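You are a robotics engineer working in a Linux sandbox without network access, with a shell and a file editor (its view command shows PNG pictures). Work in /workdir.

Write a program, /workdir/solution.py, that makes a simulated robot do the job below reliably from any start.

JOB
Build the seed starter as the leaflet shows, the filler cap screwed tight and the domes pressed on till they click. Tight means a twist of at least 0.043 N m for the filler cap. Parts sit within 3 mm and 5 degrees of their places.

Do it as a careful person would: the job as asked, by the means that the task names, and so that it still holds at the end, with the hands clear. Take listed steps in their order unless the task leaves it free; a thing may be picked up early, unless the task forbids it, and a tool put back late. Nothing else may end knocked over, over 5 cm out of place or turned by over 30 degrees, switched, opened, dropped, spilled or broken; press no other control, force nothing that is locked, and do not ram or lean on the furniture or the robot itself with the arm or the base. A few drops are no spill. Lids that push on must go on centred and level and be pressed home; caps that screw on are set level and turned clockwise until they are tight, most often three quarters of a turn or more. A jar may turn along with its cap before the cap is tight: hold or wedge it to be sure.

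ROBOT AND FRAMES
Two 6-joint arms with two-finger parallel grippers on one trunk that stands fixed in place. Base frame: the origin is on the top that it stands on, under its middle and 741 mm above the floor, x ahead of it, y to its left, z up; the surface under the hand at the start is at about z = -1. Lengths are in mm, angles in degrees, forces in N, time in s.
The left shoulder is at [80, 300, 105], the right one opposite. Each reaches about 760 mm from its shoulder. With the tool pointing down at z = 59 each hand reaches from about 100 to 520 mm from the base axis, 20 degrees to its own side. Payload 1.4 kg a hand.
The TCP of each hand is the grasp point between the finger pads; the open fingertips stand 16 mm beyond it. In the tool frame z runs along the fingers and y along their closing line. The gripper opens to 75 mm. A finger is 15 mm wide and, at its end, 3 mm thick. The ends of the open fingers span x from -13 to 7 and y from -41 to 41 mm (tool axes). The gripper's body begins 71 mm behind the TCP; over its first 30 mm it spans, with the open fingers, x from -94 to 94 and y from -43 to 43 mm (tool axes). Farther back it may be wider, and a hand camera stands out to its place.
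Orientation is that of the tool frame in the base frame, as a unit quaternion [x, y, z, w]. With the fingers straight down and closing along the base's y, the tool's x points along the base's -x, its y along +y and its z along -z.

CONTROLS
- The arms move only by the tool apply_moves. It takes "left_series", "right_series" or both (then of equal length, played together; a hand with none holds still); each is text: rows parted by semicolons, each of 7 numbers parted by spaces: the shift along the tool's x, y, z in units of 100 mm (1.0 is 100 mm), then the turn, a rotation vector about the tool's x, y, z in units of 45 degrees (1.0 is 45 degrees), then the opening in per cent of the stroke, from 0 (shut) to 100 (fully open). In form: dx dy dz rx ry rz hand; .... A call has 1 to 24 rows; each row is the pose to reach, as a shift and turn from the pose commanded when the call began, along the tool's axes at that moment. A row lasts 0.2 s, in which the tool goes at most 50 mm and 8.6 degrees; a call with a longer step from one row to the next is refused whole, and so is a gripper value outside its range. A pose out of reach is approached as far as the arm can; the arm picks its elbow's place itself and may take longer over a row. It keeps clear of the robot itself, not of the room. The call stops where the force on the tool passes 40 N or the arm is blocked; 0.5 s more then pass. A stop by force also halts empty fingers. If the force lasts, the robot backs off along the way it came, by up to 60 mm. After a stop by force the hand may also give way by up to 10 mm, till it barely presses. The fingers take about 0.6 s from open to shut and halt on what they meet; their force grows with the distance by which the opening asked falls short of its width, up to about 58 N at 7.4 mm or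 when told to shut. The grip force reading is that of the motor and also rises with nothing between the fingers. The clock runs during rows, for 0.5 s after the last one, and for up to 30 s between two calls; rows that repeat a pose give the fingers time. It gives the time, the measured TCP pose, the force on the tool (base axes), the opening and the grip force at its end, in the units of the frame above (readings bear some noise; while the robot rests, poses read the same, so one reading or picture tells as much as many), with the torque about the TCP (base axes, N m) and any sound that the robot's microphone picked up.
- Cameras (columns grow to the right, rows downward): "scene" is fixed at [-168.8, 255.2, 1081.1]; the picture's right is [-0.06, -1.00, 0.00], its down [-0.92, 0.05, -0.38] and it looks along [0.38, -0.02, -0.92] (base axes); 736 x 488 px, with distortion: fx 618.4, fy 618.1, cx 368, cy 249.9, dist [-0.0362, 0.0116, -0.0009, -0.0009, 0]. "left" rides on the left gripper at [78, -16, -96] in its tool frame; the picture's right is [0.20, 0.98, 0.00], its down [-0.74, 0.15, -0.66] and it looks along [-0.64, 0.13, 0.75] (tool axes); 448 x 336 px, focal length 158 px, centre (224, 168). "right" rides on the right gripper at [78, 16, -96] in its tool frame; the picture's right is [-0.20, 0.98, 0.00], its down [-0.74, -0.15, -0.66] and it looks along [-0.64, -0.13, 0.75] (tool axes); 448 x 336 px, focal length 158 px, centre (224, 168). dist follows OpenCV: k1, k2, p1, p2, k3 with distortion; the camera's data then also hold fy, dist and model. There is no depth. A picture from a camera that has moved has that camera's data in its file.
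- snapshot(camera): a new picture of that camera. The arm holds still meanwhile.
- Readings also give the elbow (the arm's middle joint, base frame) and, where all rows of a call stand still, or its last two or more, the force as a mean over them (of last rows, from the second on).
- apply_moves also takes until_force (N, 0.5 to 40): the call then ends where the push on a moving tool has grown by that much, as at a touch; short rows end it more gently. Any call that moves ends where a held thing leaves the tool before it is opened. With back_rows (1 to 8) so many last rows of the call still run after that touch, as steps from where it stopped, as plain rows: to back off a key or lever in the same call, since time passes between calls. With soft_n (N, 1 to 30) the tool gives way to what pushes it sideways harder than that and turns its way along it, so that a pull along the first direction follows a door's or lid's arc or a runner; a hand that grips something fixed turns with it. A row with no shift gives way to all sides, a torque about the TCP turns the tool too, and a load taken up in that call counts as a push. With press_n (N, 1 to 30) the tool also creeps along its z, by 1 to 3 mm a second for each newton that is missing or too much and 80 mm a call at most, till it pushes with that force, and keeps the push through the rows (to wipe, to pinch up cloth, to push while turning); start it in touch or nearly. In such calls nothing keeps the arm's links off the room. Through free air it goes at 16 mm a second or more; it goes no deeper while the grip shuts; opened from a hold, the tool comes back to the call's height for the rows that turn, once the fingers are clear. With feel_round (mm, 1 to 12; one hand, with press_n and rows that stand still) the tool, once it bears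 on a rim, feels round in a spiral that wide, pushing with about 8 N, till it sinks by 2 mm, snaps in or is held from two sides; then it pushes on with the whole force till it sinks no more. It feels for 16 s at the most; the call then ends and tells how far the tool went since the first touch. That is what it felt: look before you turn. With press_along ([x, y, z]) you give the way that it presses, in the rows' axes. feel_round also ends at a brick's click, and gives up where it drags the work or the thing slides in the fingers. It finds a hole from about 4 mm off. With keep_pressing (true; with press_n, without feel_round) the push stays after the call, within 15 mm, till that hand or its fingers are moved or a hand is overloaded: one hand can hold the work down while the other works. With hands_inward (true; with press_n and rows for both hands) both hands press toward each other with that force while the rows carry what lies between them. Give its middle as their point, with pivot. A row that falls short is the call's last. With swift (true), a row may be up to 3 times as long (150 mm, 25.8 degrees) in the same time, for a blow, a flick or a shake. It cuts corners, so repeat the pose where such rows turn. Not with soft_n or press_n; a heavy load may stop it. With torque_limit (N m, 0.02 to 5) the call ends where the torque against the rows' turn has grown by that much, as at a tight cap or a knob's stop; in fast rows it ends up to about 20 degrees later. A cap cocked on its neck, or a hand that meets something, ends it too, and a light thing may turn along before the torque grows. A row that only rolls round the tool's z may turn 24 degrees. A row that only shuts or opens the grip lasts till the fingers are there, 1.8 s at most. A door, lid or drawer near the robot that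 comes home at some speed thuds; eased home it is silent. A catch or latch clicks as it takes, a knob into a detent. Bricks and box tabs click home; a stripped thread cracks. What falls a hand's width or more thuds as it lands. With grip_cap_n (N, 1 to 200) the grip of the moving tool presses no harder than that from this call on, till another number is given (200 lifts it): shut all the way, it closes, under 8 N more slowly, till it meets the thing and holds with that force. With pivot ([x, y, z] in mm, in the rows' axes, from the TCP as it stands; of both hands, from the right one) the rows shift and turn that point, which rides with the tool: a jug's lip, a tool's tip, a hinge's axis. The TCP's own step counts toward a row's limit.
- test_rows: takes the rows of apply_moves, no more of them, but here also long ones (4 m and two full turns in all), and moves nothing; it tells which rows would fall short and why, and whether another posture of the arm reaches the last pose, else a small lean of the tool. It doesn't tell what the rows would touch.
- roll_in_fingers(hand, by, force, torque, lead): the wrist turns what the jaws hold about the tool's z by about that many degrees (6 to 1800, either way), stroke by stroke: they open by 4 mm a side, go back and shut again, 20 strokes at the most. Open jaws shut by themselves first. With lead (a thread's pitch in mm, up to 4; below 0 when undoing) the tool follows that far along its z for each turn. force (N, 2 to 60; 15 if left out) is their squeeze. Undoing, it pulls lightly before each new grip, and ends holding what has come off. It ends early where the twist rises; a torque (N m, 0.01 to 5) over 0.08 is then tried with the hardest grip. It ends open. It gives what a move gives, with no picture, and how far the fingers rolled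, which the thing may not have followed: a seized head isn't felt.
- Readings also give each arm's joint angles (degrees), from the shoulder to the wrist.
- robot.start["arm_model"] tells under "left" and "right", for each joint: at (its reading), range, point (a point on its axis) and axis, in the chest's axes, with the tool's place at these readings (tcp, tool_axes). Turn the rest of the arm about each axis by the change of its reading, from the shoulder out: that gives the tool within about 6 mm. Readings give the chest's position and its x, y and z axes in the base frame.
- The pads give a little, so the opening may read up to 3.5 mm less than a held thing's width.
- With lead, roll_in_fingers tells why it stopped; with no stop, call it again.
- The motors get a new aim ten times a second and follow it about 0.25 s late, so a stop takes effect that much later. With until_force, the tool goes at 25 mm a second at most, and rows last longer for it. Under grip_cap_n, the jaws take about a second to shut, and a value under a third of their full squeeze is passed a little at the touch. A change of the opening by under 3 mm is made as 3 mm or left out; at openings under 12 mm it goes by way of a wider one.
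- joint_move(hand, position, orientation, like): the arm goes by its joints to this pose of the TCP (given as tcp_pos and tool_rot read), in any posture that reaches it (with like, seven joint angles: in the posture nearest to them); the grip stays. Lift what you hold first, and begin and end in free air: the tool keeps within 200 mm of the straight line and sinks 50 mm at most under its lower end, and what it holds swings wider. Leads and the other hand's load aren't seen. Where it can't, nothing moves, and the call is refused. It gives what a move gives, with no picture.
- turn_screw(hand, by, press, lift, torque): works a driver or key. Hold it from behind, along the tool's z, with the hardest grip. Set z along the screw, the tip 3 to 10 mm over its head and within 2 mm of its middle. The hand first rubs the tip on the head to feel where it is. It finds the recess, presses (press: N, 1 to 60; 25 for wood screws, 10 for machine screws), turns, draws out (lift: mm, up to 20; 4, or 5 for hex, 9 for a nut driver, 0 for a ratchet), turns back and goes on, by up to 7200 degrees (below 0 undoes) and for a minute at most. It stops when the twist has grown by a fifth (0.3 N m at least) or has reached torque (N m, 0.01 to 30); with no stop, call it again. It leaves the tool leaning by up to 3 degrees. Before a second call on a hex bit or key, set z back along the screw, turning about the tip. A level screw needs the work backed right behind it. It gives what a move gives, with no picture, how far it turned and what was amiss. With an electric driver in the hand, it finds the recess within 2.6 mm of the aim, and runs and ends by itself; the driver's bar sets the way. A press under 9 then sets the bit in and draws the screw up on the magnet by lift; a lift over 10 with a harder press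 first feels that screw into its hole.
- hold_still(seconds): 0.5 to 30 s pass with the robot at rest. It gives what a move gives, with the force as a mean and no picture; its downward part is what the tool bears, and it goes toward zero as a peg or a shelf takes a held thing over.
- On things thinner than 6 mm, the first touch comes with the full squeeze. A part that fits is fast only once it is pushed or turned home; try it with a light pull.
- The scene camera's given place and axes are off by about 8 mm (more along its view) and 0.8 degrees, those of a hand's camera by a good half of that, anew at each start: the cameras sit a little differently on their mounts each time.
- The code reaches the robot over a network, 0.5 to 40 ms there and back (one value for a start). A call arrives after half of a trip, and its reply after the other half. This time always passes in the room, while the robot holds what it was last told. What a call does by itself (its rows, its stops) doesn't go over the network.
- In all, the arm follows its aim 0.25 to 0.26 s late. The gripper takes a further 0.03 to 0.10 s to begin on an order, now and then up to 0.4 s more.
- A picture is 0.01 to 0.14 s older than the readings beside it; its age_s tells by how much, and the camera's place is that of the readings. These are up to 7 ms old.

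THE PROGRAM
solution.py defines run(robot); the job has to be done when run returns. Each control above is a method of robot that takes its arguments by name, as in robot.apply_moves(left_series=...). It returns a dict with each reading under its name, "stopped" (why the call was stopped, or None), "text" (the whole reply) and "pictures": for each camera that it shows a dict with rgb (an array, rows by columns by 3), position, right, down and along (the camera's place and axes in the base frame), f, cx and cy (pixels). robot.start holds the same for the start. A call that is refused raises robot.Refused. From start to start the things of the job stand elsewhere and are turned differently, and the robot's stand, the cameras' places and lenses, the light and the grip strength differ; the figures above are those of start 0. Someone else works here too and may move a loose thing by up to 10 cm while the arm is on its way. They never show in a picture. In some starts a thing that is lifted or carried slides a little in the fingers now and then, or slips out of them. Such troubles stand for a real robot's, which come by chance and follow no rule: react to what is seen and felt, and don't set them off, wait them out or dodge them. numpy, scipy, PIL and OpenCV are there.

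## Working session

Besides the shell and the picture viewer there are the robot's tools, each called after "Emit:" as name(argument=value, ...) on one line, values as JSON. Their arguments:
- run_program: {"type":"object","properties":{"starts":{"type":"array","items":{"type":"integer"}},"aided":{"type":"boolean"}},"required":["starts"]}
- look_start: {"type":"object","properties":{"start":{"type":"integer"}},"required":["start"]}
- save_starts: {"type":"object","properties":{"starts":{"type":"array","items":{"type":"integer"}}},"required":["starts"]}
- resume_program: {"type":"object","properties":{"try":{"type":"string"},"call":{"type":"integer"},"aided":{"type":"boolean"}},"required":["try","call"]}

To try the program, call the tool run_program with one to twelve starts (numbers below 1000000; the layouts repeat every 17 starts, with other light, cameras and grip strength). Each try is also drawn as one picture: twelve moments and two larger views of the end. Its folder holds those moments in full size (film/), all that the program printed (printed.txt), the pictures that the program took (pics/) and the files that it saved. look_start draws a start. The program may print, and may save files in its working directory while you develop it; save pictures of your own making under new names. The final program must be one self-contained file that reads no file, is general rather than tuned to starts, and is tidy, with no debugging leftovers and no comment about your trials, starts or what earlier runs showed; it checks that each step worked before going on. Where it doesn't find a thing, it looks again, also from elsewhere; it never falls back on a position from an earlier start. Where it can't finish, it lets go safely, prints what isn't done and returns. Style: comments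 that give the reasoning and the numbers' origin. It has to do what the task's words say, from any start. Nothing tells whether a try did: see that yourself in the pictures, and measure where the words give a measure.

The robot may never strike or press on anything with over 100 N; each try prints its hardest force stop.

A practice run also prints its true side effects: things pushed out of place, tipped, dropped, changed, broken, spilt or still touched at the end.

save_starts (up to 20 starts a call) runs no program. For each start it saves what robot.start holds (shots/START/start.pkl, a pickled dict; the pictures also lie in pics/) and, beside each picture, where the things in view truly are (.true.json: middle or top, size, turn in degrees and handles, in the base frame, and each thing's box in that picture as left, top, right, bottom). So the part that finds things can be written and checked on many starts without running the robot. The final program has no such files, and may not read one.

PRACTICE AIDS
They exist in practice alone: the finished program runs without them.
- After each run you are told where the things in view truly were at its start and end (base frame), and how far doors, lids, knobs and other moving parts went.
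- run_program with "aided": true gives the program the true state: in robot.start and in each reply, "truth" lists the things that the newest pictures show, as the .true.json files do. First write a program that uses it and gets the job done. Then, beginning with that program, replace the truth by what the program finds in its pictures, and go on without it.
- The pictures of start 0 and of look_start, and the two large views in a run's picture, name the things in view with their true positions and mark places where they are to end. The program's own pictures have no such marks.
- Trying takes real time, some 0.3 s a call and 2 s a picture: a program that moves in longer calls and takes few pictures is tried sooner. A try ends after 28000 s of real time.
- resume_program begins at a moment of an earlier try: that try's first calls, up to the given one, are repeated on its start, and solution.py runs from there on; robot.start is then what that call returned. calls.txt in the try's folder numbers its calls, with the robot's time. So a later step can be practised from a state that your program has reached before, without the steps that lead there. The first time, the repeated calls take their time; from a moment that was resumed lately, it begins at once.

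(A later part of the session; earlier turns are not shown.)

```bash
cd /workdir && ls && wc -l src/*.py && cat mk.sh final.sh dryall.sh && diff -r src src_v38 | head -300
```

```text
V2.pkl
__pycache__
cal.py
chk.py
cl.py
dev.py
dry.py
dry2.py
dryall.sh
ed.py
ep.py
eps
ev.py
ex
final.sh
fing.py
jumps.py
kerr.py
kin.py
layouts.npy
lg.py
mask2.npy
mk.sh
model.pkl
mont.py
mv.py
n.sh
ov.py
pics
plan_views.py
plot.py
rel.py
rp.py
rs.py
rs2.py
runs
seated.py
shots
shp.py
sk.py
sk2.py
sk3.py
solution.py
src
src_v35
src_v38
st.py
start0
stuck
stuck.py
t.py
t10.py
t2.py
t3.py
t4.py
t5.py
t6.py
t7.py
t8.py
t9.py
t9b.py
tr.py
v
views2.pkl
vote.py
wide.py
zm.py
   237 src/a_geom.py
   128 src/b_kit.py
   161 src/c_arm.py
   691 src/d_see.py
   212 src/e_move.py
   314 src/f_hand.py
   328 src/g_job.py
   116 src/z_dev.py
  2187 total
#!/bin/bash
# [RESUME="('run','step')"] [ONLY="['deck']"] mk.sh [extra files] : dev build
cd /workdir; (for f in src/[a-y]_*.py "$@" src/z_dev.py; do cat $f; echo; echo; done; echo "RESUME = ${RESUME:-None}"; echo "DROP = dict(${DROP})"; echo "ONLY = ${ONLY:-None}") > solution.py; python -m py_compile solution.py
#!/bin/bash
cd /workdir; python - <<'P'
import glob,re
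src='\n\n\n'.join(open(f).read().strip('\n') for f in sorted(glob.glob('src/[a-y]_*.py')))+'\n'
src=''.join(l for l in src.splitlines(True) if not l.rstrip().endswith('# dev'))
src=re.sub(r'\n\n\n(?= )','\n\n',src)
open('solution.py','w').write(src)
P
python -m py_compile solution.py; grep -nE 'note\(|say\(|d6|tell\(' solution.py; wc -l solution.py
export OMP_NUM_THREADS=1 OPENBLAS_NUM_THREADS=1; (python dry.py 0 1 2 3 4 5 6 7 8 >/tmp/a.txt 2>&1 & python dry.py 9 10 11 12 13 14 15 16 > /tmp/b.txt 2>&1; wait); cat /tmp/a.txt /tmp/b.txt | grep -v -E 'is built|calls' | uniq | sed "s/turn round/tr/g; s/route //g; s/'//g" | cut -c1-200 | head -30
diff -r src/b_kit.py src_v38/b_kit.py
66c66
<           "cap": [ry(90), ry(180)], "dome": [ry(90), ry(180)], "mast": [rx(90), ry(90)]}
---
>           "cap": [ry(180)], "dome": [ry(180)], "mast": [rx(90), ry(90)]}
diff -r src/d_see.py src_v38/d_see.py
289,298d288
<     def gaps(self, points, parts):
<         """How far points are from the table or the nearest of some parts; right up to 40 mm."""
<         d = points[:, 2] - self.board.box[0, 2] * self.scale
<         for part in parts:
<             local = carry(inv(self.where(part)), points) / self.scale
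<             near = ((local > part.box[0] - 45) & (local < part.box[1] + 45)).all(1)
<             for solid in part.solids if near.any() else ():
<                 d[near] = np.minimum(d[near], solid.distance(local[near]) * self.scale)
<         return d
< 
647,650c637,639
<             # Broad parts keep their heading roughly. The others may point anywhere, if they have a heading at all.
<             toppled = 1 < tilt_of(R) < 179
<             twist = 15 if size > 210 else 30 if toppled or SYMMETRY[part.kind] else 0
<             headings = (0,) if twist < 30 else (0, 90, 180, 270) if toppled else (0, -60, 60)
---
>             # Broad parts keep their heading roughly; what topples may point anywhere.
>             toppled = size < 210 and 1 < tilt_of(R) < 179
>             twist = 15 if size > 210 else 30 if toppled else SYMMETRY[part.kind] and 50
656c645
<                     for heading in headings:
---
>                     for heading in range(0, 360, 90 if toppled else 360):
673,675c662
<             score -= (0.05 * (tilt_of(T) > 20) + 0.15 * (not flat)) / len(views)
<             afloat = self.gaps(carry(T, part.points * self.scale), layout).min()
<             return score - 0.02 * np.clip(afloat - 3, 0, 15), parent, T, flat
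---
>             return score - (0.05 * (tilt_of(T) > 20) + 0.15 * (not flat)) / len(views), parent, T, flat
diff -r src/e_move.py src_v38/e_move.py
68,70c68,75
<         # A part that is lost may well be near where it was.
<         kit = world.gaps(P, [part for part in world.parts.values() if not part.in_hand and part not in ignore])
<         d = np.min([kit, leaflet, pole - 30, np.maximum(feet, P[:, 2] - 110)], 0)
---
>         d = np.min([leaflet, P[:, 2] + 9 * world.scale, pole - 30, np.maximum(feet, P[:, 2] - 110)], 0)
>         for part in world.parts.values():  # one that is lost may well be near where it was
>             if part.in_hand or part in ignore:
>                 continue
>             local = carry(inv(world.where(part)), P) / world.scale
>             near = ((local > part.box[0] - 45) & (local < part.box[1] + 45)).all(1)
>             for solid in part.solids if near.any() else ():
>                 d[near] = np.minimum(d[near], solid.distance(local[near]) * world.scale)
diff -r src/f_hand.py src_v38/f_hand.py
29c29
<     "cap": [(35, (0, 0, z), ANY_WAY, ANY_TILT) for z in (11, 5)],
---
>     "cap": [(35, (0, 0, 10), ANY_WAY, (-20, 0, 20))],
31,32c31,32
<     "pellet": [(width, (0, 0, z), ANY_WAY, ANY_TILT) for width, z in ((28.3, 44), (28.3, 52), (24, 14))],
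<     "dome": [(49, (0, 0, z), ANY_WAY, ANY_TILT) for z in (14, 7)],
---
>     "pellet": [(28.3, (0, 0, 44), ANY_WAY, ANY_TILT)],
>     "dome": [(49, (0, 0, 12), ANY_WAY, (-20, 0, 20))],
37,40c37
< # The tool's pose in the part's axes, the part's width there, by how much the fingers
< # open wider than that, and how far off the part's middle they come down.
< Grip = namedtuple("Grip", "tool width slack aside", defaults=(14, 0))
< MOST_COMFORT = 21
---
> Grip = namedtuple("Grip", "tool width")  # the tool's pose in the part's axes, and the part's width there
60,62c57,58
<     def comfort(self, T, opening, part, rise, nudge=0):
<         """How well the hand can work on a part in this pose and up to rise mm above it, from
<         -inf (not at all) to MOST_COMFORT. It may push loose domes aside by nudge mm."""
---
>     def comfort(self, T, opening, part, rise):
>         """How well the hand can work on a part in this pose and up to rise mm above it: -inf if not at all."""
68,72c64
<             way, points, own = [T, raised(T, 8), backed(T)], hand_points(opening), self.world.family(part)
<             clear = self.clearance(way, points, own) + nudge
<             if nudge and clear.min() > 0:
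<                 loose = [p for p in self.world.parts.values() if p.kind == "dome" and p.parent is self.world.board]
<                 clear = np.minimum(clear, self.clearance(way, points, own + loose))
---
>             clear = self.clearance([T, raised(T, 8), backed(T)], hand_points(opening), self.world.family(part))
95,99c87
<                 T = backed(hand_pose(np.array(spot) * scale, heading, tilt), depth)
<                 yield i + depth - 7, Grip(T, width * scale)
<                 # Where a round part lies against something, a finger wedges in between and rolls it aside.
<                 for aside in () if SYMMETRY[part.kind] else (0, -5, 5):
<                     yield i + depth, Grip(T @ pose(aside * Y), width * scale, 4, aside)
---
>                 yield i + depth - 7, Grip(backed(hand_pose(np.array(spot) * scale, heading, tilt), depth), width * scale)
104c92
<             self.memo[part, spare] = sorted(self.grips(part, spare), key=first_item)
---
>             self.memo[part, spare] = list(self.grips(part, spare))
108,111c96,97
<             if 2 * MOST_COMFORT - cost < best[0]:
<                 break
<             merit = self.comfort(source @ grip.tool, grip.width + grip.slack, part, rise, 4 * (grip.slack < 10)) - cost
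<             if merit + MOST_COMFORT > best[0]:
---
>             merit = self.comfort(source @ grip.tool, grip.width + 14, part, rise) - cost
>             if merit > -np.inf:
227c213
<         self.arm.opening = grip.width + grip.slack
---
>         self.arm.opening = grip.width + 14
240c226
<         place[1, 3] -= carry(place @ grip.tool, -grip.aside * Y)[1]
---
>         place[1, 3] -= carry(place, grip.tool[:3, 3])[1]
281,289c267,268
<         lying = [rz(a) @ R for a in all_round for R in FALLEN.get(part.kind, ()) if tilt_of(R) < 179]
<         source, best = self.world.where(part), (-np.inf,)
< 
<         def onward(spot):
<             if tilt_of(spot) < 45 or part.kind == "mast":
<                 return self.grip_for(part, spot, goal)[0]
<             stood = pose(spot[:3, 3] * (1, 1, 0), self.world.where(self.world.board)[:3, :3])
<             return max(self.best_grip(part, spot, stood @ pose(R=R), True)[0] for R in upright)
< 
---
>         lying = [rz(a) @ rx(90) for a in all_round if part.box[1, 2] > 50]
>         best = (-np.inf,)
292,294c271,278
<                 merit, grip = self.best_grip(part, source, spot, True)
<                 if merit + 5 > best[0] + 0.3:
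<                     best = max(best, (min(merit + 5, onward(spot)), grip, spot), key=first_item)
---
>                 if turns is upright or part.kind == "mast":
>                     onward = self.grip_for(part, spot, goal)[0]
>                 else:
>                     onward = max(self.best_grip(part, spot, pose(spot[:3, 3] * (1, 1, 0), spot[:3, :3] @ rx(-90) @ R), True)[0]
>                                  for R in upright)
>                 if onward > best[0] + 0.3:
>                     merit, grip = self.best_grip(part, self.world.where(part), spot, True)
>                     best = max(best, (min(merit + 5, onward), grip, spot), key=first_item)
```

```bash
cd /workdir && ./mk.sh && (time bash dryall.sh) > /tmp/dry_out.txt 2>&1 &
cd /workdir && cat src/a_geom.py src/b_kit.py src/c_arm.py
```

```text
"""Builds the seed starter in the leaflet's order: pump, deck, filler cap, baskets, pellets, domes, mast, lamp head.

The fits leave under a millimetre of play, while the arm's readings are off by
several millimetres and degrees. So the left arm works by its hand camera: the
kit's shapes and the fingers are matched with every picture, and one estimate
keeps the parts' poses and the arm's errors in the same axes (World). The soft
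joints are steered one by one, with their friction allowed for (Arm, Mover).
Each step is checked by depth, twist or click and by a last look; if it has
failed, the part is sought and taken anew from where it lies (Handler, Builder).
"""

from collections import namedtuple
from itertools import product
from operator import itemgetter

import cv2
import numpy as np
from scipy.linalg import block_diag
from scipy.ndimage import gaussian_filter, maximum_filter1d
from scipy.spatial.transform import Rotation

# ---------------------------------------------------------------- poses
# A pose is a 4 x 4 matrix. Lengths are in mm; angles are in degrees wherever
# they are written as numbers, and in radians inside rotation vectors.

X, Y, Z = np.eye(3)
first_item = itemgetter(0)


def turn(w):
    return cv2.Rodrigues(np.asarray(w, float))[0]


def rotvec(R):
    return cv2.Rodrigues(np.ascontiguousarray(R[:3, :3]))[0].ravel()


def rx(a):
    return turn(X * np.radians(a))


def ry(a):
    return turn(Y * np.radians(a))


def rz(a):
    return turn(Z * np.radians(a))


def pose(p=(0, 0, 0), R=None):
    T = np.eye(4)
    T[:3, 3] = p
    if R is not None:
        T[:3, :3] = R
    return T


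def inv(T):
    return pose(-T[:3, :3].T @ T[:3, 3], T[:3, :3].T)


def carry(T, points):
    return np.asarray(points, float) @ T[:3, :3].T + T[:3, 3]


def nudged(T, d):
    """T shifted by d[:3] and turned about its own origin by d[3:], in the outer axes."""
    return pose(T[:3, 3] + d[:3], turn(d[3:]) @ T[:3, :3])


def offset(T, start):
    """The d for which nudged(start, d) is T."""
    return np.r_[T[:3, 3] - start[:3, 3], rotvec(T[:3, :3] @ start[:3, :3].T)]


def raised(T, mm):
    return pose(mm * Z) @ T


def norm(v):
    return np.linalg.norm(v, axis=-1)


def unit(v):
    return v / np.maximum(norm(v), 1e-9)[..., None]


def yaw_of(T):
    return np.degrees(np.arctan2(T[1, 0], T[0, 0]))


def tilt_of(T):
    return np.degrees(np.arccos(np.clip(T[2, 2], -1, 1)))


def wrap(a, period=360):
    return (a + period / 2) % period - period / 2


# ---------------------------------------------------------------- solids

SPACING = 2.5  # mm between the points on an edge: two or three pixels at working distance


class Solid:
    """A profile swept round an upright axis, along circles or along rectangles.

    A ring is (radius, z) or (half length, half width, z). The rings run with
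    the material on their left: out along the bottom, up the outside, in over
    the top and down the inside. Rings listed in mute make no visible edge.
    """

    def __init__(self, centre, rings, mute=(), holes=()):
        self.centre = np.array([*centre, 0.0])
        self.round = len(rings[0]) == 2
        self.rings = np.array([(r[0], r[-2], r[-1]) for r in rings], float)
        self.holes = holes
        step = np.diff(self.rings[:, [0, 2]], axis=0)
        self.normals = unit(np.c_[step[:, 1], -step[:, 0]])
        top = self.rings.max(axis=0)
        low = self.rings[:, 2].min()
        self.box = self.centre + np.array([[-top[0], -top[1], low], top])
        edges = [self._ring(k) for k in range(len(rings)) if self.rings[k, 0] > 0 and k not in mute]
        if not self.round:
            edges += [self._corners(k) for k in range(len(step)) if abs(step[k, 1]) > SPACING]
        self.edges = np.concatenate(edges)

    @staticmethod
    def _spread(length):
        n = max(1, int(length / SPACING + 0.37))
        return (np.arange(n) + 0.5) / n

    def _ring(self, k):
        """Rows of point, tangent and the normals of the two faces that meet at ring k."""
        a, b, z = self.rings[k]
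        if self.round:
            t = 2 * np.pi * self._spread(2 * np.pi * max(a, 7))
            out = np.c_[np.cos(t), np.sin(t), 0 * t]
            points = a * out
        else:
            sides = [(X, a, b), (Y, b, a), (-X, a, b), (-Y, b, a)]
            spans = [(2 * self._spread(2 * half) - 1) * half for _, _, half in sides]
            points = np.vstack([d * far + np.outer(t, np.cross(Z, d)) for (d, far, _), t in zip(sides, spans)])
            out = np.vstack([np.tile(d, (len(t), 1)) for (d, _, _), t in zip(sides, spans)])
        faces = self.normals[[max(k - 1, 0), min(k, len(self.normals) - 1)]]
        return np.stack([points + self.centre + z * Z, np.cross(Z, out)] + [out * n[0] + Z * n[1] for n in faces], 1)

    def _corners(self, k):
        """The upright edges. Long ones get no more points than short ones, or they would outvote the ends."""
        (a, b, z0), (_, _, z1) = self.rings[k:k + 2]
        side = self.normals[k, 0]
        return np.array([[self.centre + (i * a, j * b, z0 + t * (z1 - z0)), Z, i * side * X, j * side * Y]
                         for i in (-1, 1) for j in (-1, 1) for t in self._spread(min(abs(z1 - z0), 40))])

    def outline(self, eye):
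        """Points and tangents of the edges that face the eye, and for each the
        way out of the solid if it lies on the silhouette (else zero)."""
        P, T, N1, N2 = self.edges.transpose(1, 0, 2)
        view = unit(eye - P)
        c1, c2 = (view * N1).sum(1), (view * N2).sum(1)
        rows = [np.stack([P, T, (N1 + N2) * (c1 * c2 < 0)[:, None]], 1)[np.maximum(c1, c2) > 0]]
        e = eye - self.centre
        for k, (nr, nz) in enumerate(self.normals if self.round else ()):
            (r0, _, z0), (r1, _, z1) = self.rings[k:k + 2]
            if nr < 0.05 or abs(graze := (nr * r0 + nz * (z0 - e[2])) / (nr * norm(e[:2]) + 1e-9)) >= 1:
                continue
            t = self._spread(np.hypot(r1 - r0, z1 - z0))[:, None]
            for a in np.arctan2(e[1], e[0]) + np.arccos(graze) * np.array([-1, 1]):
                out = np.array([np.cos(a), np.sin(a), 0])
                along = (r1 - r0) * out + (z1 - z0) * Z
                points = self.centre + r0 * out + z0 * Z + t * along
                rows.append(np.stack([points, unit(along) + 0 * t, nr * out + nz * Z + 0 * t], 1))
        return np.concatenate(rows)

    def distance(self, points):
        """How far points are from the solid, taken as its widest ring at all heights; below 0 inside."""
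        def beside(half):
            d = np.abs(p[:, :2]) - half
            return norm(p[:, :2]) - half[0] if self.round else norm(np.maximum(d, 0)) + np.minimum(d.max(1), 0)

        p = points - self.centre
        side = beside(self.box[1, :2] - self.centre[:2])
        over = np.maximum(self.box[0, 2] - p[:, 2], p[:, 2] - self.box[1, 2])
        d = np.hypot(np.maximum(side, 0), np.maximum(over, 0)) + np.minimum(np.maximum(side, over), 0)
        if not self.round and len(self.rings) > 4:
            d = np.maximum(d, np.minimum(-beside(self.rings[-2, :2]), p[:, 2] - self.rings[-1, 2]))
        return d

    def first_hit(self, eye, rays):
        """How far along each ray (in its own lengths) the solid is first met; inf for a miss."""
        found = np.full(len(rays), np.inf)
        rays = np.where(np.abs(rays) < 1e-9, 1e-9, rays)
        slabs = (self.box[:, None] + [[[-0.1]], [[0.1]]] - eye) / rays
        near = np.maximum(slabs.min(0).max(1), 0) <= slabs.max(0).min(1)
        if not near.any():
            return found
        e, d = eye - self.centre, rays[near]
        best = found[near]
        for r0, r1 in zip(self.rings, self.rings[1:]):
            if r0[2] == r1[2]:
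                t = (r0[2] - e[2]) / d[:, 2]
                xy = e[:2] + t[:, None] * d[:, :2]
                within = [norm(xy) < r[0] if self.round else (np.abs(xy) < r[:2]).all(1) for r in (r0, r1)]
                met = within[0] != within[1]
                for x, radius in self.holes:
                    met &= norm(xy - (x, 0)) > radius
                best = np.where(met & (t > 0) & (t < best), t, best)
                continue
            if self.round:
                slope = (r1[0] - r0[0]) / (r1[2] - r0[2])
                radius = r0[0] + slope * (e[2] - r0[2])
                a = d[:, 0] ** 2 + d[:, 1] ** 2 - (slope * d[:, 2]) ** 2
                b = d[:, :2] @ e[:2] - radius * slope * d[:, 2]
                disc = b * b - a * (e[:2] @ e[:2] - radius ** 2)
                met = disc > 0
                both = [(-b + s * np.sqrt(np.abs(disc))) / a for s in (-1, 1)]
            else:
                walls = (np.array([[-r0[:2]], [r0[:2]]]) - e[:2]) / d[:, :2]
                both = [walls.min(0).max(1), walls.max(0).min(1)]
                met = both[0] < both[1]
            for t in both:
                z = e[2] + t * d[:, 2]
                best = np.where(met & ((z - r0[2]) * (z - r1[2]) < 0) & (t > 0) & (t < best), t, best)
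        found[near] = best
        return found


def block(centre, a, b, z0, z1, **more):
    return Solid(centre, [(0, 0, z0), (a, b, z0), (a, b, z1), (0, 0, z1)], **more)


def well(centre, a, b, wall, z0, z1, floor, **more):
    """An open box with the inner half sizes a and b."""
    A, B = a + wall, b + wall
    return Solid(centre, [(0, 0, z0), (A, B, z0), (A, B, z1), (a, b, z1), (a, b, floor), (0, 0, floor)], **more)


# ---------------------------------------------------------------- the kit
# The shapes were measured from hand camera pictures, for a tank 250 mm long.
# All parts share one scale, which is measured at run time. Each part's origin
# is under its middle; x runs along the tank toward the filler neck, y toward
# the mast's socket.

USUAL_SCALE = 0.97
HOLES = (-88.0, -26.0, 36.0)  # x of the deck's pod holes
NECK_X = 95.1
SOCKET = np.array([0.0, 66.6, 73.1])  # mouth of the tank's mast socket
BAY = np.array([88.1, 0.0, 13.0])  # mouth of the tank's pump bay
LAMP_SLEEVE = np.array([0.0, 37.7, 0.0])  # mouth of the lamp head's sleeve

SHAPES = {
    "board": [block((0, -55.2), 350.3, 150.1, -9, 0), block((251.2, -155.4), 96, 35, 0, 42.2),
              block((251.2, -60.4), 96, 25, 0, 20), well((-190.3, 45), 11.4, 7, 7.4, 0, 35.2, 0.5, mute=[4])],
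    "tank": [well((0, 0), 119.5, 49.5, 5.5, 0, 75, 5, mute=[4]),
             well(BAY[:2], 18.8, 15.7, 3.9, 5, BAY[2], 5.1, mute=[1, 4]),
             well(SOCKET[:2], 10.6, 6.6, 5, 0, SOCKET[2], 30, mute=[4])],
    "pump": [block((0, 0), 17.3, 14.5, 0, 29.7), Solid((0, 0), [(0, 29.7), (6.4, 29.7), (6.4, 64), (0, 64)])],
    "deck": [block((0, 0), 125, 55, 7.8, 12.2, holes=[(x, 19.3) for x in HOLES]),
             Solid((NECK_X, 0), [(0, 12.2), (13, 12.2), (13, 31.9), (8.6, 32.2), (8.6, 12.2)], mute=[4])]
            + [Solid((x, 0), [(20, 12.2), (19.2, 12.2), (18.8, 8), (20, 8)], mute=[0, 3]) for x in HOLES],
    "cap": [Solid((0, 0), [(0, 0.3), (17.5, 0.3), (17.3, 14.7), (0, 15.5)])],
    "basket": [Solid((0, 0), [(0, 0), (12, 0), (18, 40.4), (25.1, 40.4), (25.1, 48.6), (20.6, 48.6), (20.6, 54.1),
                              (19.4, 55.1), (15.8, 55.1), (10, 3), (0, 3)], mute=[5, 7, 9])],
    "pellet": [Solid((0, 0), [(0, 0), (10.1, 0), (14.1, 40.5), (14.2, 58.2), (3, 58.2), (0, 58.2)], mute=[2])],
    "dome": [Solid((0, 0), [(0, 0), (24.4, 0), (24.4, 19.9), (20.8, 26.4), (12.1, 30.3), (0, 31)])],
    "mast": [block((0, 0), 9.3, 6, 0, 200), block((0, 0), 10, 5.3, 0, 200, mute=[1, 2])],
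    "lamp": [block((0, -29.6), 100, 19.3, 0, 14.2), block((0, 8.5), 12.1, 20.8, 2, 13.9),
             block(LAMP_SLEEVE[:2], 14.3, 10.4, 0, 28)],
}

# Name, shape, rough colour (red, green, blue) and the spot (x, y, z, turn) at
# which the kit is laid out on its board. A spot only says where to look
# first: no part is touched before it has been seen.
PACKING = [
    ("tank", "tank", (105, 130, 108), (0, 0, 0, 0)),
    ("pump", "pump", (50, 90, 150), (-190.3, -155.2, 0, 0)),
    ("deck", "deck", (200, 190, 170), (0, -143.5, 0, 0)),
    ("cap", "cap", (35, 60, 110), (-190.3, -65.2, 0, 0)),
    ("yellow basket", "basket", (160, 135, 30), (185, -155.6, 2, 0)),
    ("purple basket", "basket", (80, 40, 95), (251, -155.6, 2, 0)),
    ("orange basket", "basket", (180, 80, 25), (317, -155.6, 2, 0)),
    ("mast", "mast", None, (-190.3, 45, 0, 0)),
    ("lamp", "lamp", (200, 190, 170), (-283.3, -54.9, 0, -90)),
]
PACKING += [(f"pellet {i + 1}", "pellet", (70, 48, 32), (185 + 66 * i, -60.5, 0, 0)) for i in range(3)]
PACKING += [(f"dome {i + 1}", "dome", (160, 165, 155), (185 + 66 * i, 34.7, 0, 0)) for i in range(3)]

# The leaflet's steps in their order: the part, what it goes on, and its seat there.
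BASKETS = ("yellow basket", "purple basket", "orange basket")
STEPS = [("pump", "tank", (BAY[0], 0, 5.1)), ("deck", "tank", (0, 0, 67.2)), ("cap", "deck", (NECK_X, 0, 19.5))]
STEPS += [(name, "deck", (x, 0, -28.2)) for name, x in zip(BASKETS, HOLES)]
STEPS += [(f"pellet {i + 1}", name, (0, 0, 3.7)) for i, name in enumerate(BASKETS)]
STEPS += [(f"dome {i + 1}", name, (0, 0, 48.8)) for i, name in enumerate(BASKETS)]
STEPS += [("mast", "tank", (0, SOCKET[1], 30)), ("lamp", "mast", (0, -LAMP_SLEEVE[1], 176))]

# The turn after which a part looks the same again; 0 for the round ones.
SYMMETRY = {"board": 360, "tank": 360, "pump": 360, "deck": 360, "mast": 180, "lamp": 360,
            "cap": 0, "basket": 0, "pellet": 0, "dome": 0}

# The ways in which a fallen part may lie on a level surface other than upright, and
# those in which a long one may lean on something, as turns from upright.
FALLEN = {"pump": [rx(90), ry(90)], "basket": [ry(72), ry(180)], "pellet": [ry(86), ry(180)],
          "cap": [ry(90), ry(180)], "dome": [ry(90), ry(180)], "mast": [rx(90), ry(90)]}
LEANING = dict.fromkeys(("deck", "lamp"), [rx(-55), rx(-25), rx(25), rx(55), ry(-18), ry(18)])
LEANING["mast"] = [rx(65), rx(35)]

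# ---------------------------------------------------------------- the hand

STROKE = 75.0
# The hand camera's rated place on the tool; its true place is found at run time.
MOUNT = pose((78.6, -16.2, -97.3), Rotation.from_matrix(
    [[0.2028, -0.7387, -0.6428], [0.9792, 0.1530, 0.1331], [0.0, -0.6565, 0.7543]]).as_matrix())
# A finger's corners as tool x, distance outward from its pad, tool z, measured
# from pictures at several openings: back root, back of the tip, front of the
# tip (inside, outside), knee, outer root, inner root.
FINGER = np.array([[-69.25, 3.24, -58.08], [-9.67, 0, 10.72], [5.75, -0.11, 16.31], [5.75, 3.08, 16.31],
                   [7.57, 7.29, -13.36], [6.21, 24.16, -50.93], [7.82, 3.18, -59.03]])
# Its cross-sections from the tip back: z at the front and back, x at the front and back, inner and outer face.
FINGER_SECTIONS = [(16.3, 10.7, 5.8, -9.7, 0, 3.1), (-13.4, -13.4, 7.6, -30.5, 1.2, 7.3),
                   (-51, -51, 8, -63, 2.9, 24.2), (-70, -70, 8, -75, 3.3, 25.5)]


def finger_hulls(gap):
    """Corners of the convex pieces of both fingers, in tool axes."""
    cuts = [np.array([(x, gap / 2 + y, z) for x, z in ((xf, zf), (xb, zb)) for y in (y0, y1)])
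            for zf, zb, xf, xb, y0, y1 in FINGER_SECTIONS]
    return [np.vstack(pair) * (1, side, 1) for pair in zip(cuts, cuts[1:]) for side in (-1, 1)]


def finger_outline(gap):
    """Points, tangents and outward ways on the fingers' silhouettes, in tool axes."""
    rows = []
    for side in (-1, 1):
        corners = (FINGER + (0, gap / 2, 0)) * (1, side, 1)
        sees_pad = gap > (15 if side > 0 else 40)
        edges = [(2, 3, 0, 2), (3, 4, 0, 10), (4, 5, 0, 20)]
        edges += [(0, 1, 0.25, 26), (1, 2, 0, 3)] if sees_pad else [(6, 2, 0.2, 20)] if 5 < gap < 25 else []
        for a, b, begin, n in edges:
            t = begin + (1 - begin) * (np.arange(n)[:, None] + 0.5) / n
            along = corners[b] - corners[a]
            points = corners[a] + t * along
            rows.append(np.stack([points, unit(along) + 0 * t, points - corners.mean(0)], 1))
    return np.concatenate(rows)


def lattice(low, high, step):
    """Points all over the surface of a box."""
    counts = np.maximum(2, np.ceil((np.array(high) - low) / step).astype(int) + 1)
    index = np.indices(counts).reshape(3, -1).T
    index = index[((index == 0) | (index == counts - 1)).any(1)]
    return low + index / (counts - 1) * (np.array(high) - low)


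# The gripper's body, its motor, the camera and the camera's bracket.
BODY = np.vstack([lattice((-94, -48, -110), (10, 48, -66), 24), lattice((-80, -36, -200), (-8, 36, -110), 30),
                  lattice((58, -38, -122), (98, 6, -76), 22), lattice((10, -30, -150), (60, 10, -110), 40)])


def hand_points(gap):
    """Points all over the hand, in tool axes, for keeping it clear of things.
    The fingers' backs need 30 % more room than they seem to."""
    t = np.linspace(0, 1, 6, endpoint=False)[:, None, None]
    fingers = np.vstack([(h[:4] + t * (h[4:] - h[:4])).reshape(-1, 3) for h in finger_hulls(gap)])
    fingers[:, 0] += 0.3 * np.minimum(fingers[:, 0], 0)
    return np.vstack([BODY, fingers])
# ---------------------------------------------------------------- the arm

class Trouble(Exception):
    """A step did not go as planned; the caller looks again and tries anew."""


class Slipped(Trouble):
    """The held part has left the fingers."""


JOINTS = [0, 1, 3, 4, 5, 6]  # the third of the seven readings is a fixed joint
STIFFNESS = np.radians([80, 80, 80, 10, 10, 10])  # N m per degree, from pressing on the table
ROW_MM, ROW_DEGREES = 48.0, 8.3  # just under what one row may do


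class Arm:
    """The left arm as its motors see it: kinematics, aims, readings and friction.

    A joint is a soft spring with dry friction. It stays put until its aim is
    a degree or so ahead and then trails it by about that much. This lag is
    learnt on the way and added to the aims.
    """

    def __init__(self, robot):
        self.robot = robot
        model = robot.start["arm_model"]["left"]
        chest = np.array(robot.start["chest position"])
        self.zero = np.array(model["at"])[JOINTS]
        self.limits = np.array(model["range"])[JOINTS]
        self.limits[1, 0] = -39  # leant much farther back, the arm meets the robot's trunk
        self.points = np.array(model["point"])[JOINTS] + chest
        self.axes = unit(np.array(model["axis"])[JOINTS])
        self.home = pose(model["tcp"] + chest, Rotation.from_matrix(np.array(model["tool_axes"]).T).as_matrix())
        self.lags = np.zeros((6, 2))  # per joint: bias, and friction beyond the usual
        self.lag_doubt = np.tile(np.diag([0.2, 0.3]) ** 2, (6, 1, 1))
        self.opening = STROKE
        self.least_gap = -np.inf  # while something is held: under this the fingers have lost it
        self.sounds = ""
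        self.read(robot.start)
        self.aim = self.q.copy()
        self.aim_known = False

    def frames(self, q):
        """The tool's pose, and a point and the axis of each joint."""
        R, t = np.eye(3), np.zeros(3)
        points, axes = np.empty((6, 3)), np.empty((6, 3))
        for i, angle in enumerate(np.radians(q - self.zero)):
            points[i], axes[i] = R @ self.points[i] + t, R @ self.axes[i]
            R = R @ turn(self.axes[i] * angle)
            t = points[i] - R @ self.points[i]
        return pose(t, R) @ self.home, points, axes

    def tool(self, q):
        return self.frames(q)[0]

    def jacobian(self, q, point=(0, 0, 0)):
        """Shift and turn of a point of the tool for one degree of each joint."""
        T, points, axes = self.frames(q)
        return np.radians(np.vstack([np.cross(axes, carry(T, point) - points).T, axes.T]))

    def solve(self, T, seed=None):
        """Joint angles for a tool pose, elbow up; None if there are none."""
        if seed is None:
            bearing = np.degrees(np.arctan2(*(T[:2, 3] - self.points[0, :2])[::-1]))
            heading = np.degrees(np.arctan2(-T[0, 1], T[1, 1]))
            seed = [-bearing, 10, 100, 55, 90, wrap(heading - bearing)]
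        q = np.array(seed, float)
        weights = np.array([1, 1, 1, 200, 200, 200.0])
        for _ in range(40):
            miss = offset(T, self.tool(q)) * weights
            if norm(miss) < 0.005:
                return q
            J = self.jacobian(q) * weights[:, None]
            step = np.linalg.solve(J.T @ J + 1e-3 * np.eye(6), J.T @ miss)
            q += step * min(1, 25 / np.abs(step).max())
        return None

    def room(self, q):
        """Degrees to the nearest joint limit."""
        return min((q - self.limits[:, 0]).min(), (self.limits[:, 1] - q).min())

    def gravity(self, q):
        """Torque of the arm's weight on each joint, from rough link masses."""
        T, P, axes = self.frames(q)
        masses = np.array([0, 1.4, 1.0, 0.45, 0.4, 0.8])
        centres = np.array([P[0], (P[1] + P[2]) / 2, (P[2] + P[3]) / 2, (P[3] + P[4]) / 2, P[5],
                            carry(T, (-30, -2, -100))])
        moments = np.cumsum((masses[:, None] * centres)[::-1], 0)[::-1] - np.cumsum(masses[::-1])[::-1, None] * P
        return 9.81e-3 * (np.cross(moments, -Z) * axes).sum(1)

    def lag(self, q, way):
        """How far the aims must lead for the joints to slide the given ways (-1 to 1)."""
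        usual = np.array([0.5, 0.3 + 0.14 * abs(self.gravity(q)[1]), 1.15, 1.3, 1.2, 0.9])
        return self.lags[:, 0] + way * (usual + self.lags[:, 1])

    def learn_lag(self, before, way):
        """Kalman update of the lags from a free move whose joints last slid the given ways."""
        surprise = self.aim - self.q - self.lag(self.q, way)
        self.lag_doubt += np.diag([0.03, 0.02]) ** 2 * (1 + np.abs(self.q - before).max() / 3)
        for j in np.flatnonzero((way != 0) & (np.abs(surprise) < 0.9)):
            h = np.array([1, way[j]])
            gain = self.lag_doubt[j] @ h / (h @ self.lag_doubt[j] @ h + 0.18 ** 2)
            self.lags[j] += gain * surprise[j]
            self.lag_doubt[j] -= np.outer(gain, h @ self.lag_doubt[j])

    def read(self, reply):
        angles = np.array(reply["left_joint angles"])[JOINTS]
        T = pose(reply["left_tcp_pos"], Rotation.from_quat(reply["left_tool_rot"]).as_matrix())
        # Angles and pose are rounded separately, so together they tell a little more.
        weights = np.array([0.2, 0.2, 0.2, 40, 40, 40])
        J = self.jacobian(angles) * weights[:, None]
        self.q = angles + np.linalg.solve(J.T @ J + np.eye(6), J.T @ (offset(T, self.tool(angles)) * weights))
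        self.gap = reply["left_finger_gap"]
        self.force = np.array(reply["left_force"])
        self.moment = np.array(reply["left_moment"])
        self.reply = reply
        self.sounds += str(reply.get("heard") or "")

    def retake(self, q):
        """Rows count from the commanded pose, which a stop changes. Only joint_move sets it outright."""
        T = self.tool(q)
        try:
            self.read(self.robot.joint_move(hand="left", position=T[:3, 3].tolist(), like=np.insert(q, 2, 0).tolist(),
                                            orientation=Rotation.from_matrix(T[:3, :3]).as_quat().tolist()))
        except self.robot.Refused:
            self.aim = self.q.copy()
            return
        self.aim = q.copy()
        self.aim_known = not self.reply["stopped"]

    def series(self, aims):
        back = inv(self.tool(self.aim))
        rows = [(*(T[:3, 3] / 100), *(np.degrees(rotvec(T)) / 45), 100 * self.opening / STROKE)
                for T in (back @ self.tool(q) for q in aims)]
        return "; ".join(" ".join(f"{v:.6f}" for v in row) for row in rows)

    def send(self, aims, **options):
        """Run through the aims, one a row, with more rows put in where a step is too long."""
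        rows = [self.aim]
        for q in np.clip(aims, self.limits[:, 0] + 0.3, self.limits[:, 1] - 0.3):
            last = rows[-1]
            d = offset(self.tool(q), self.tool(last))
            n = int(max(norm(d[:3]) / ROW_MM, np.degrees(norm(d[3:])) / ROW_DEGREES)) + 1
            rows += [last + (q - last) * (i + 1) / n for i in range(n)]
        for first in range(1, len(rows), 24):
            some = rows[first:first + 24]
            try:
                reply = self.robot.apply_moves(left_series=self.series(some), **options)
            except self.robot.Refused as refusal:
                raise Trouble(f"the move was refused: {refusal}") from refusal
            self.read(reply)
            self.aim = some[-1]
            why = reply["stopped"] or next((key for key in reply if "out of reach" in key), None)
            if why:
                self.aim, self.aim_known = self.q.copy(), False
            if self.gap < self.least_gap or "left the tool" in str(why):
                raise Slipped("it has slipped from the fingers")
            if why:
                raise Trouble(f"the move was cut short: {why}")
```

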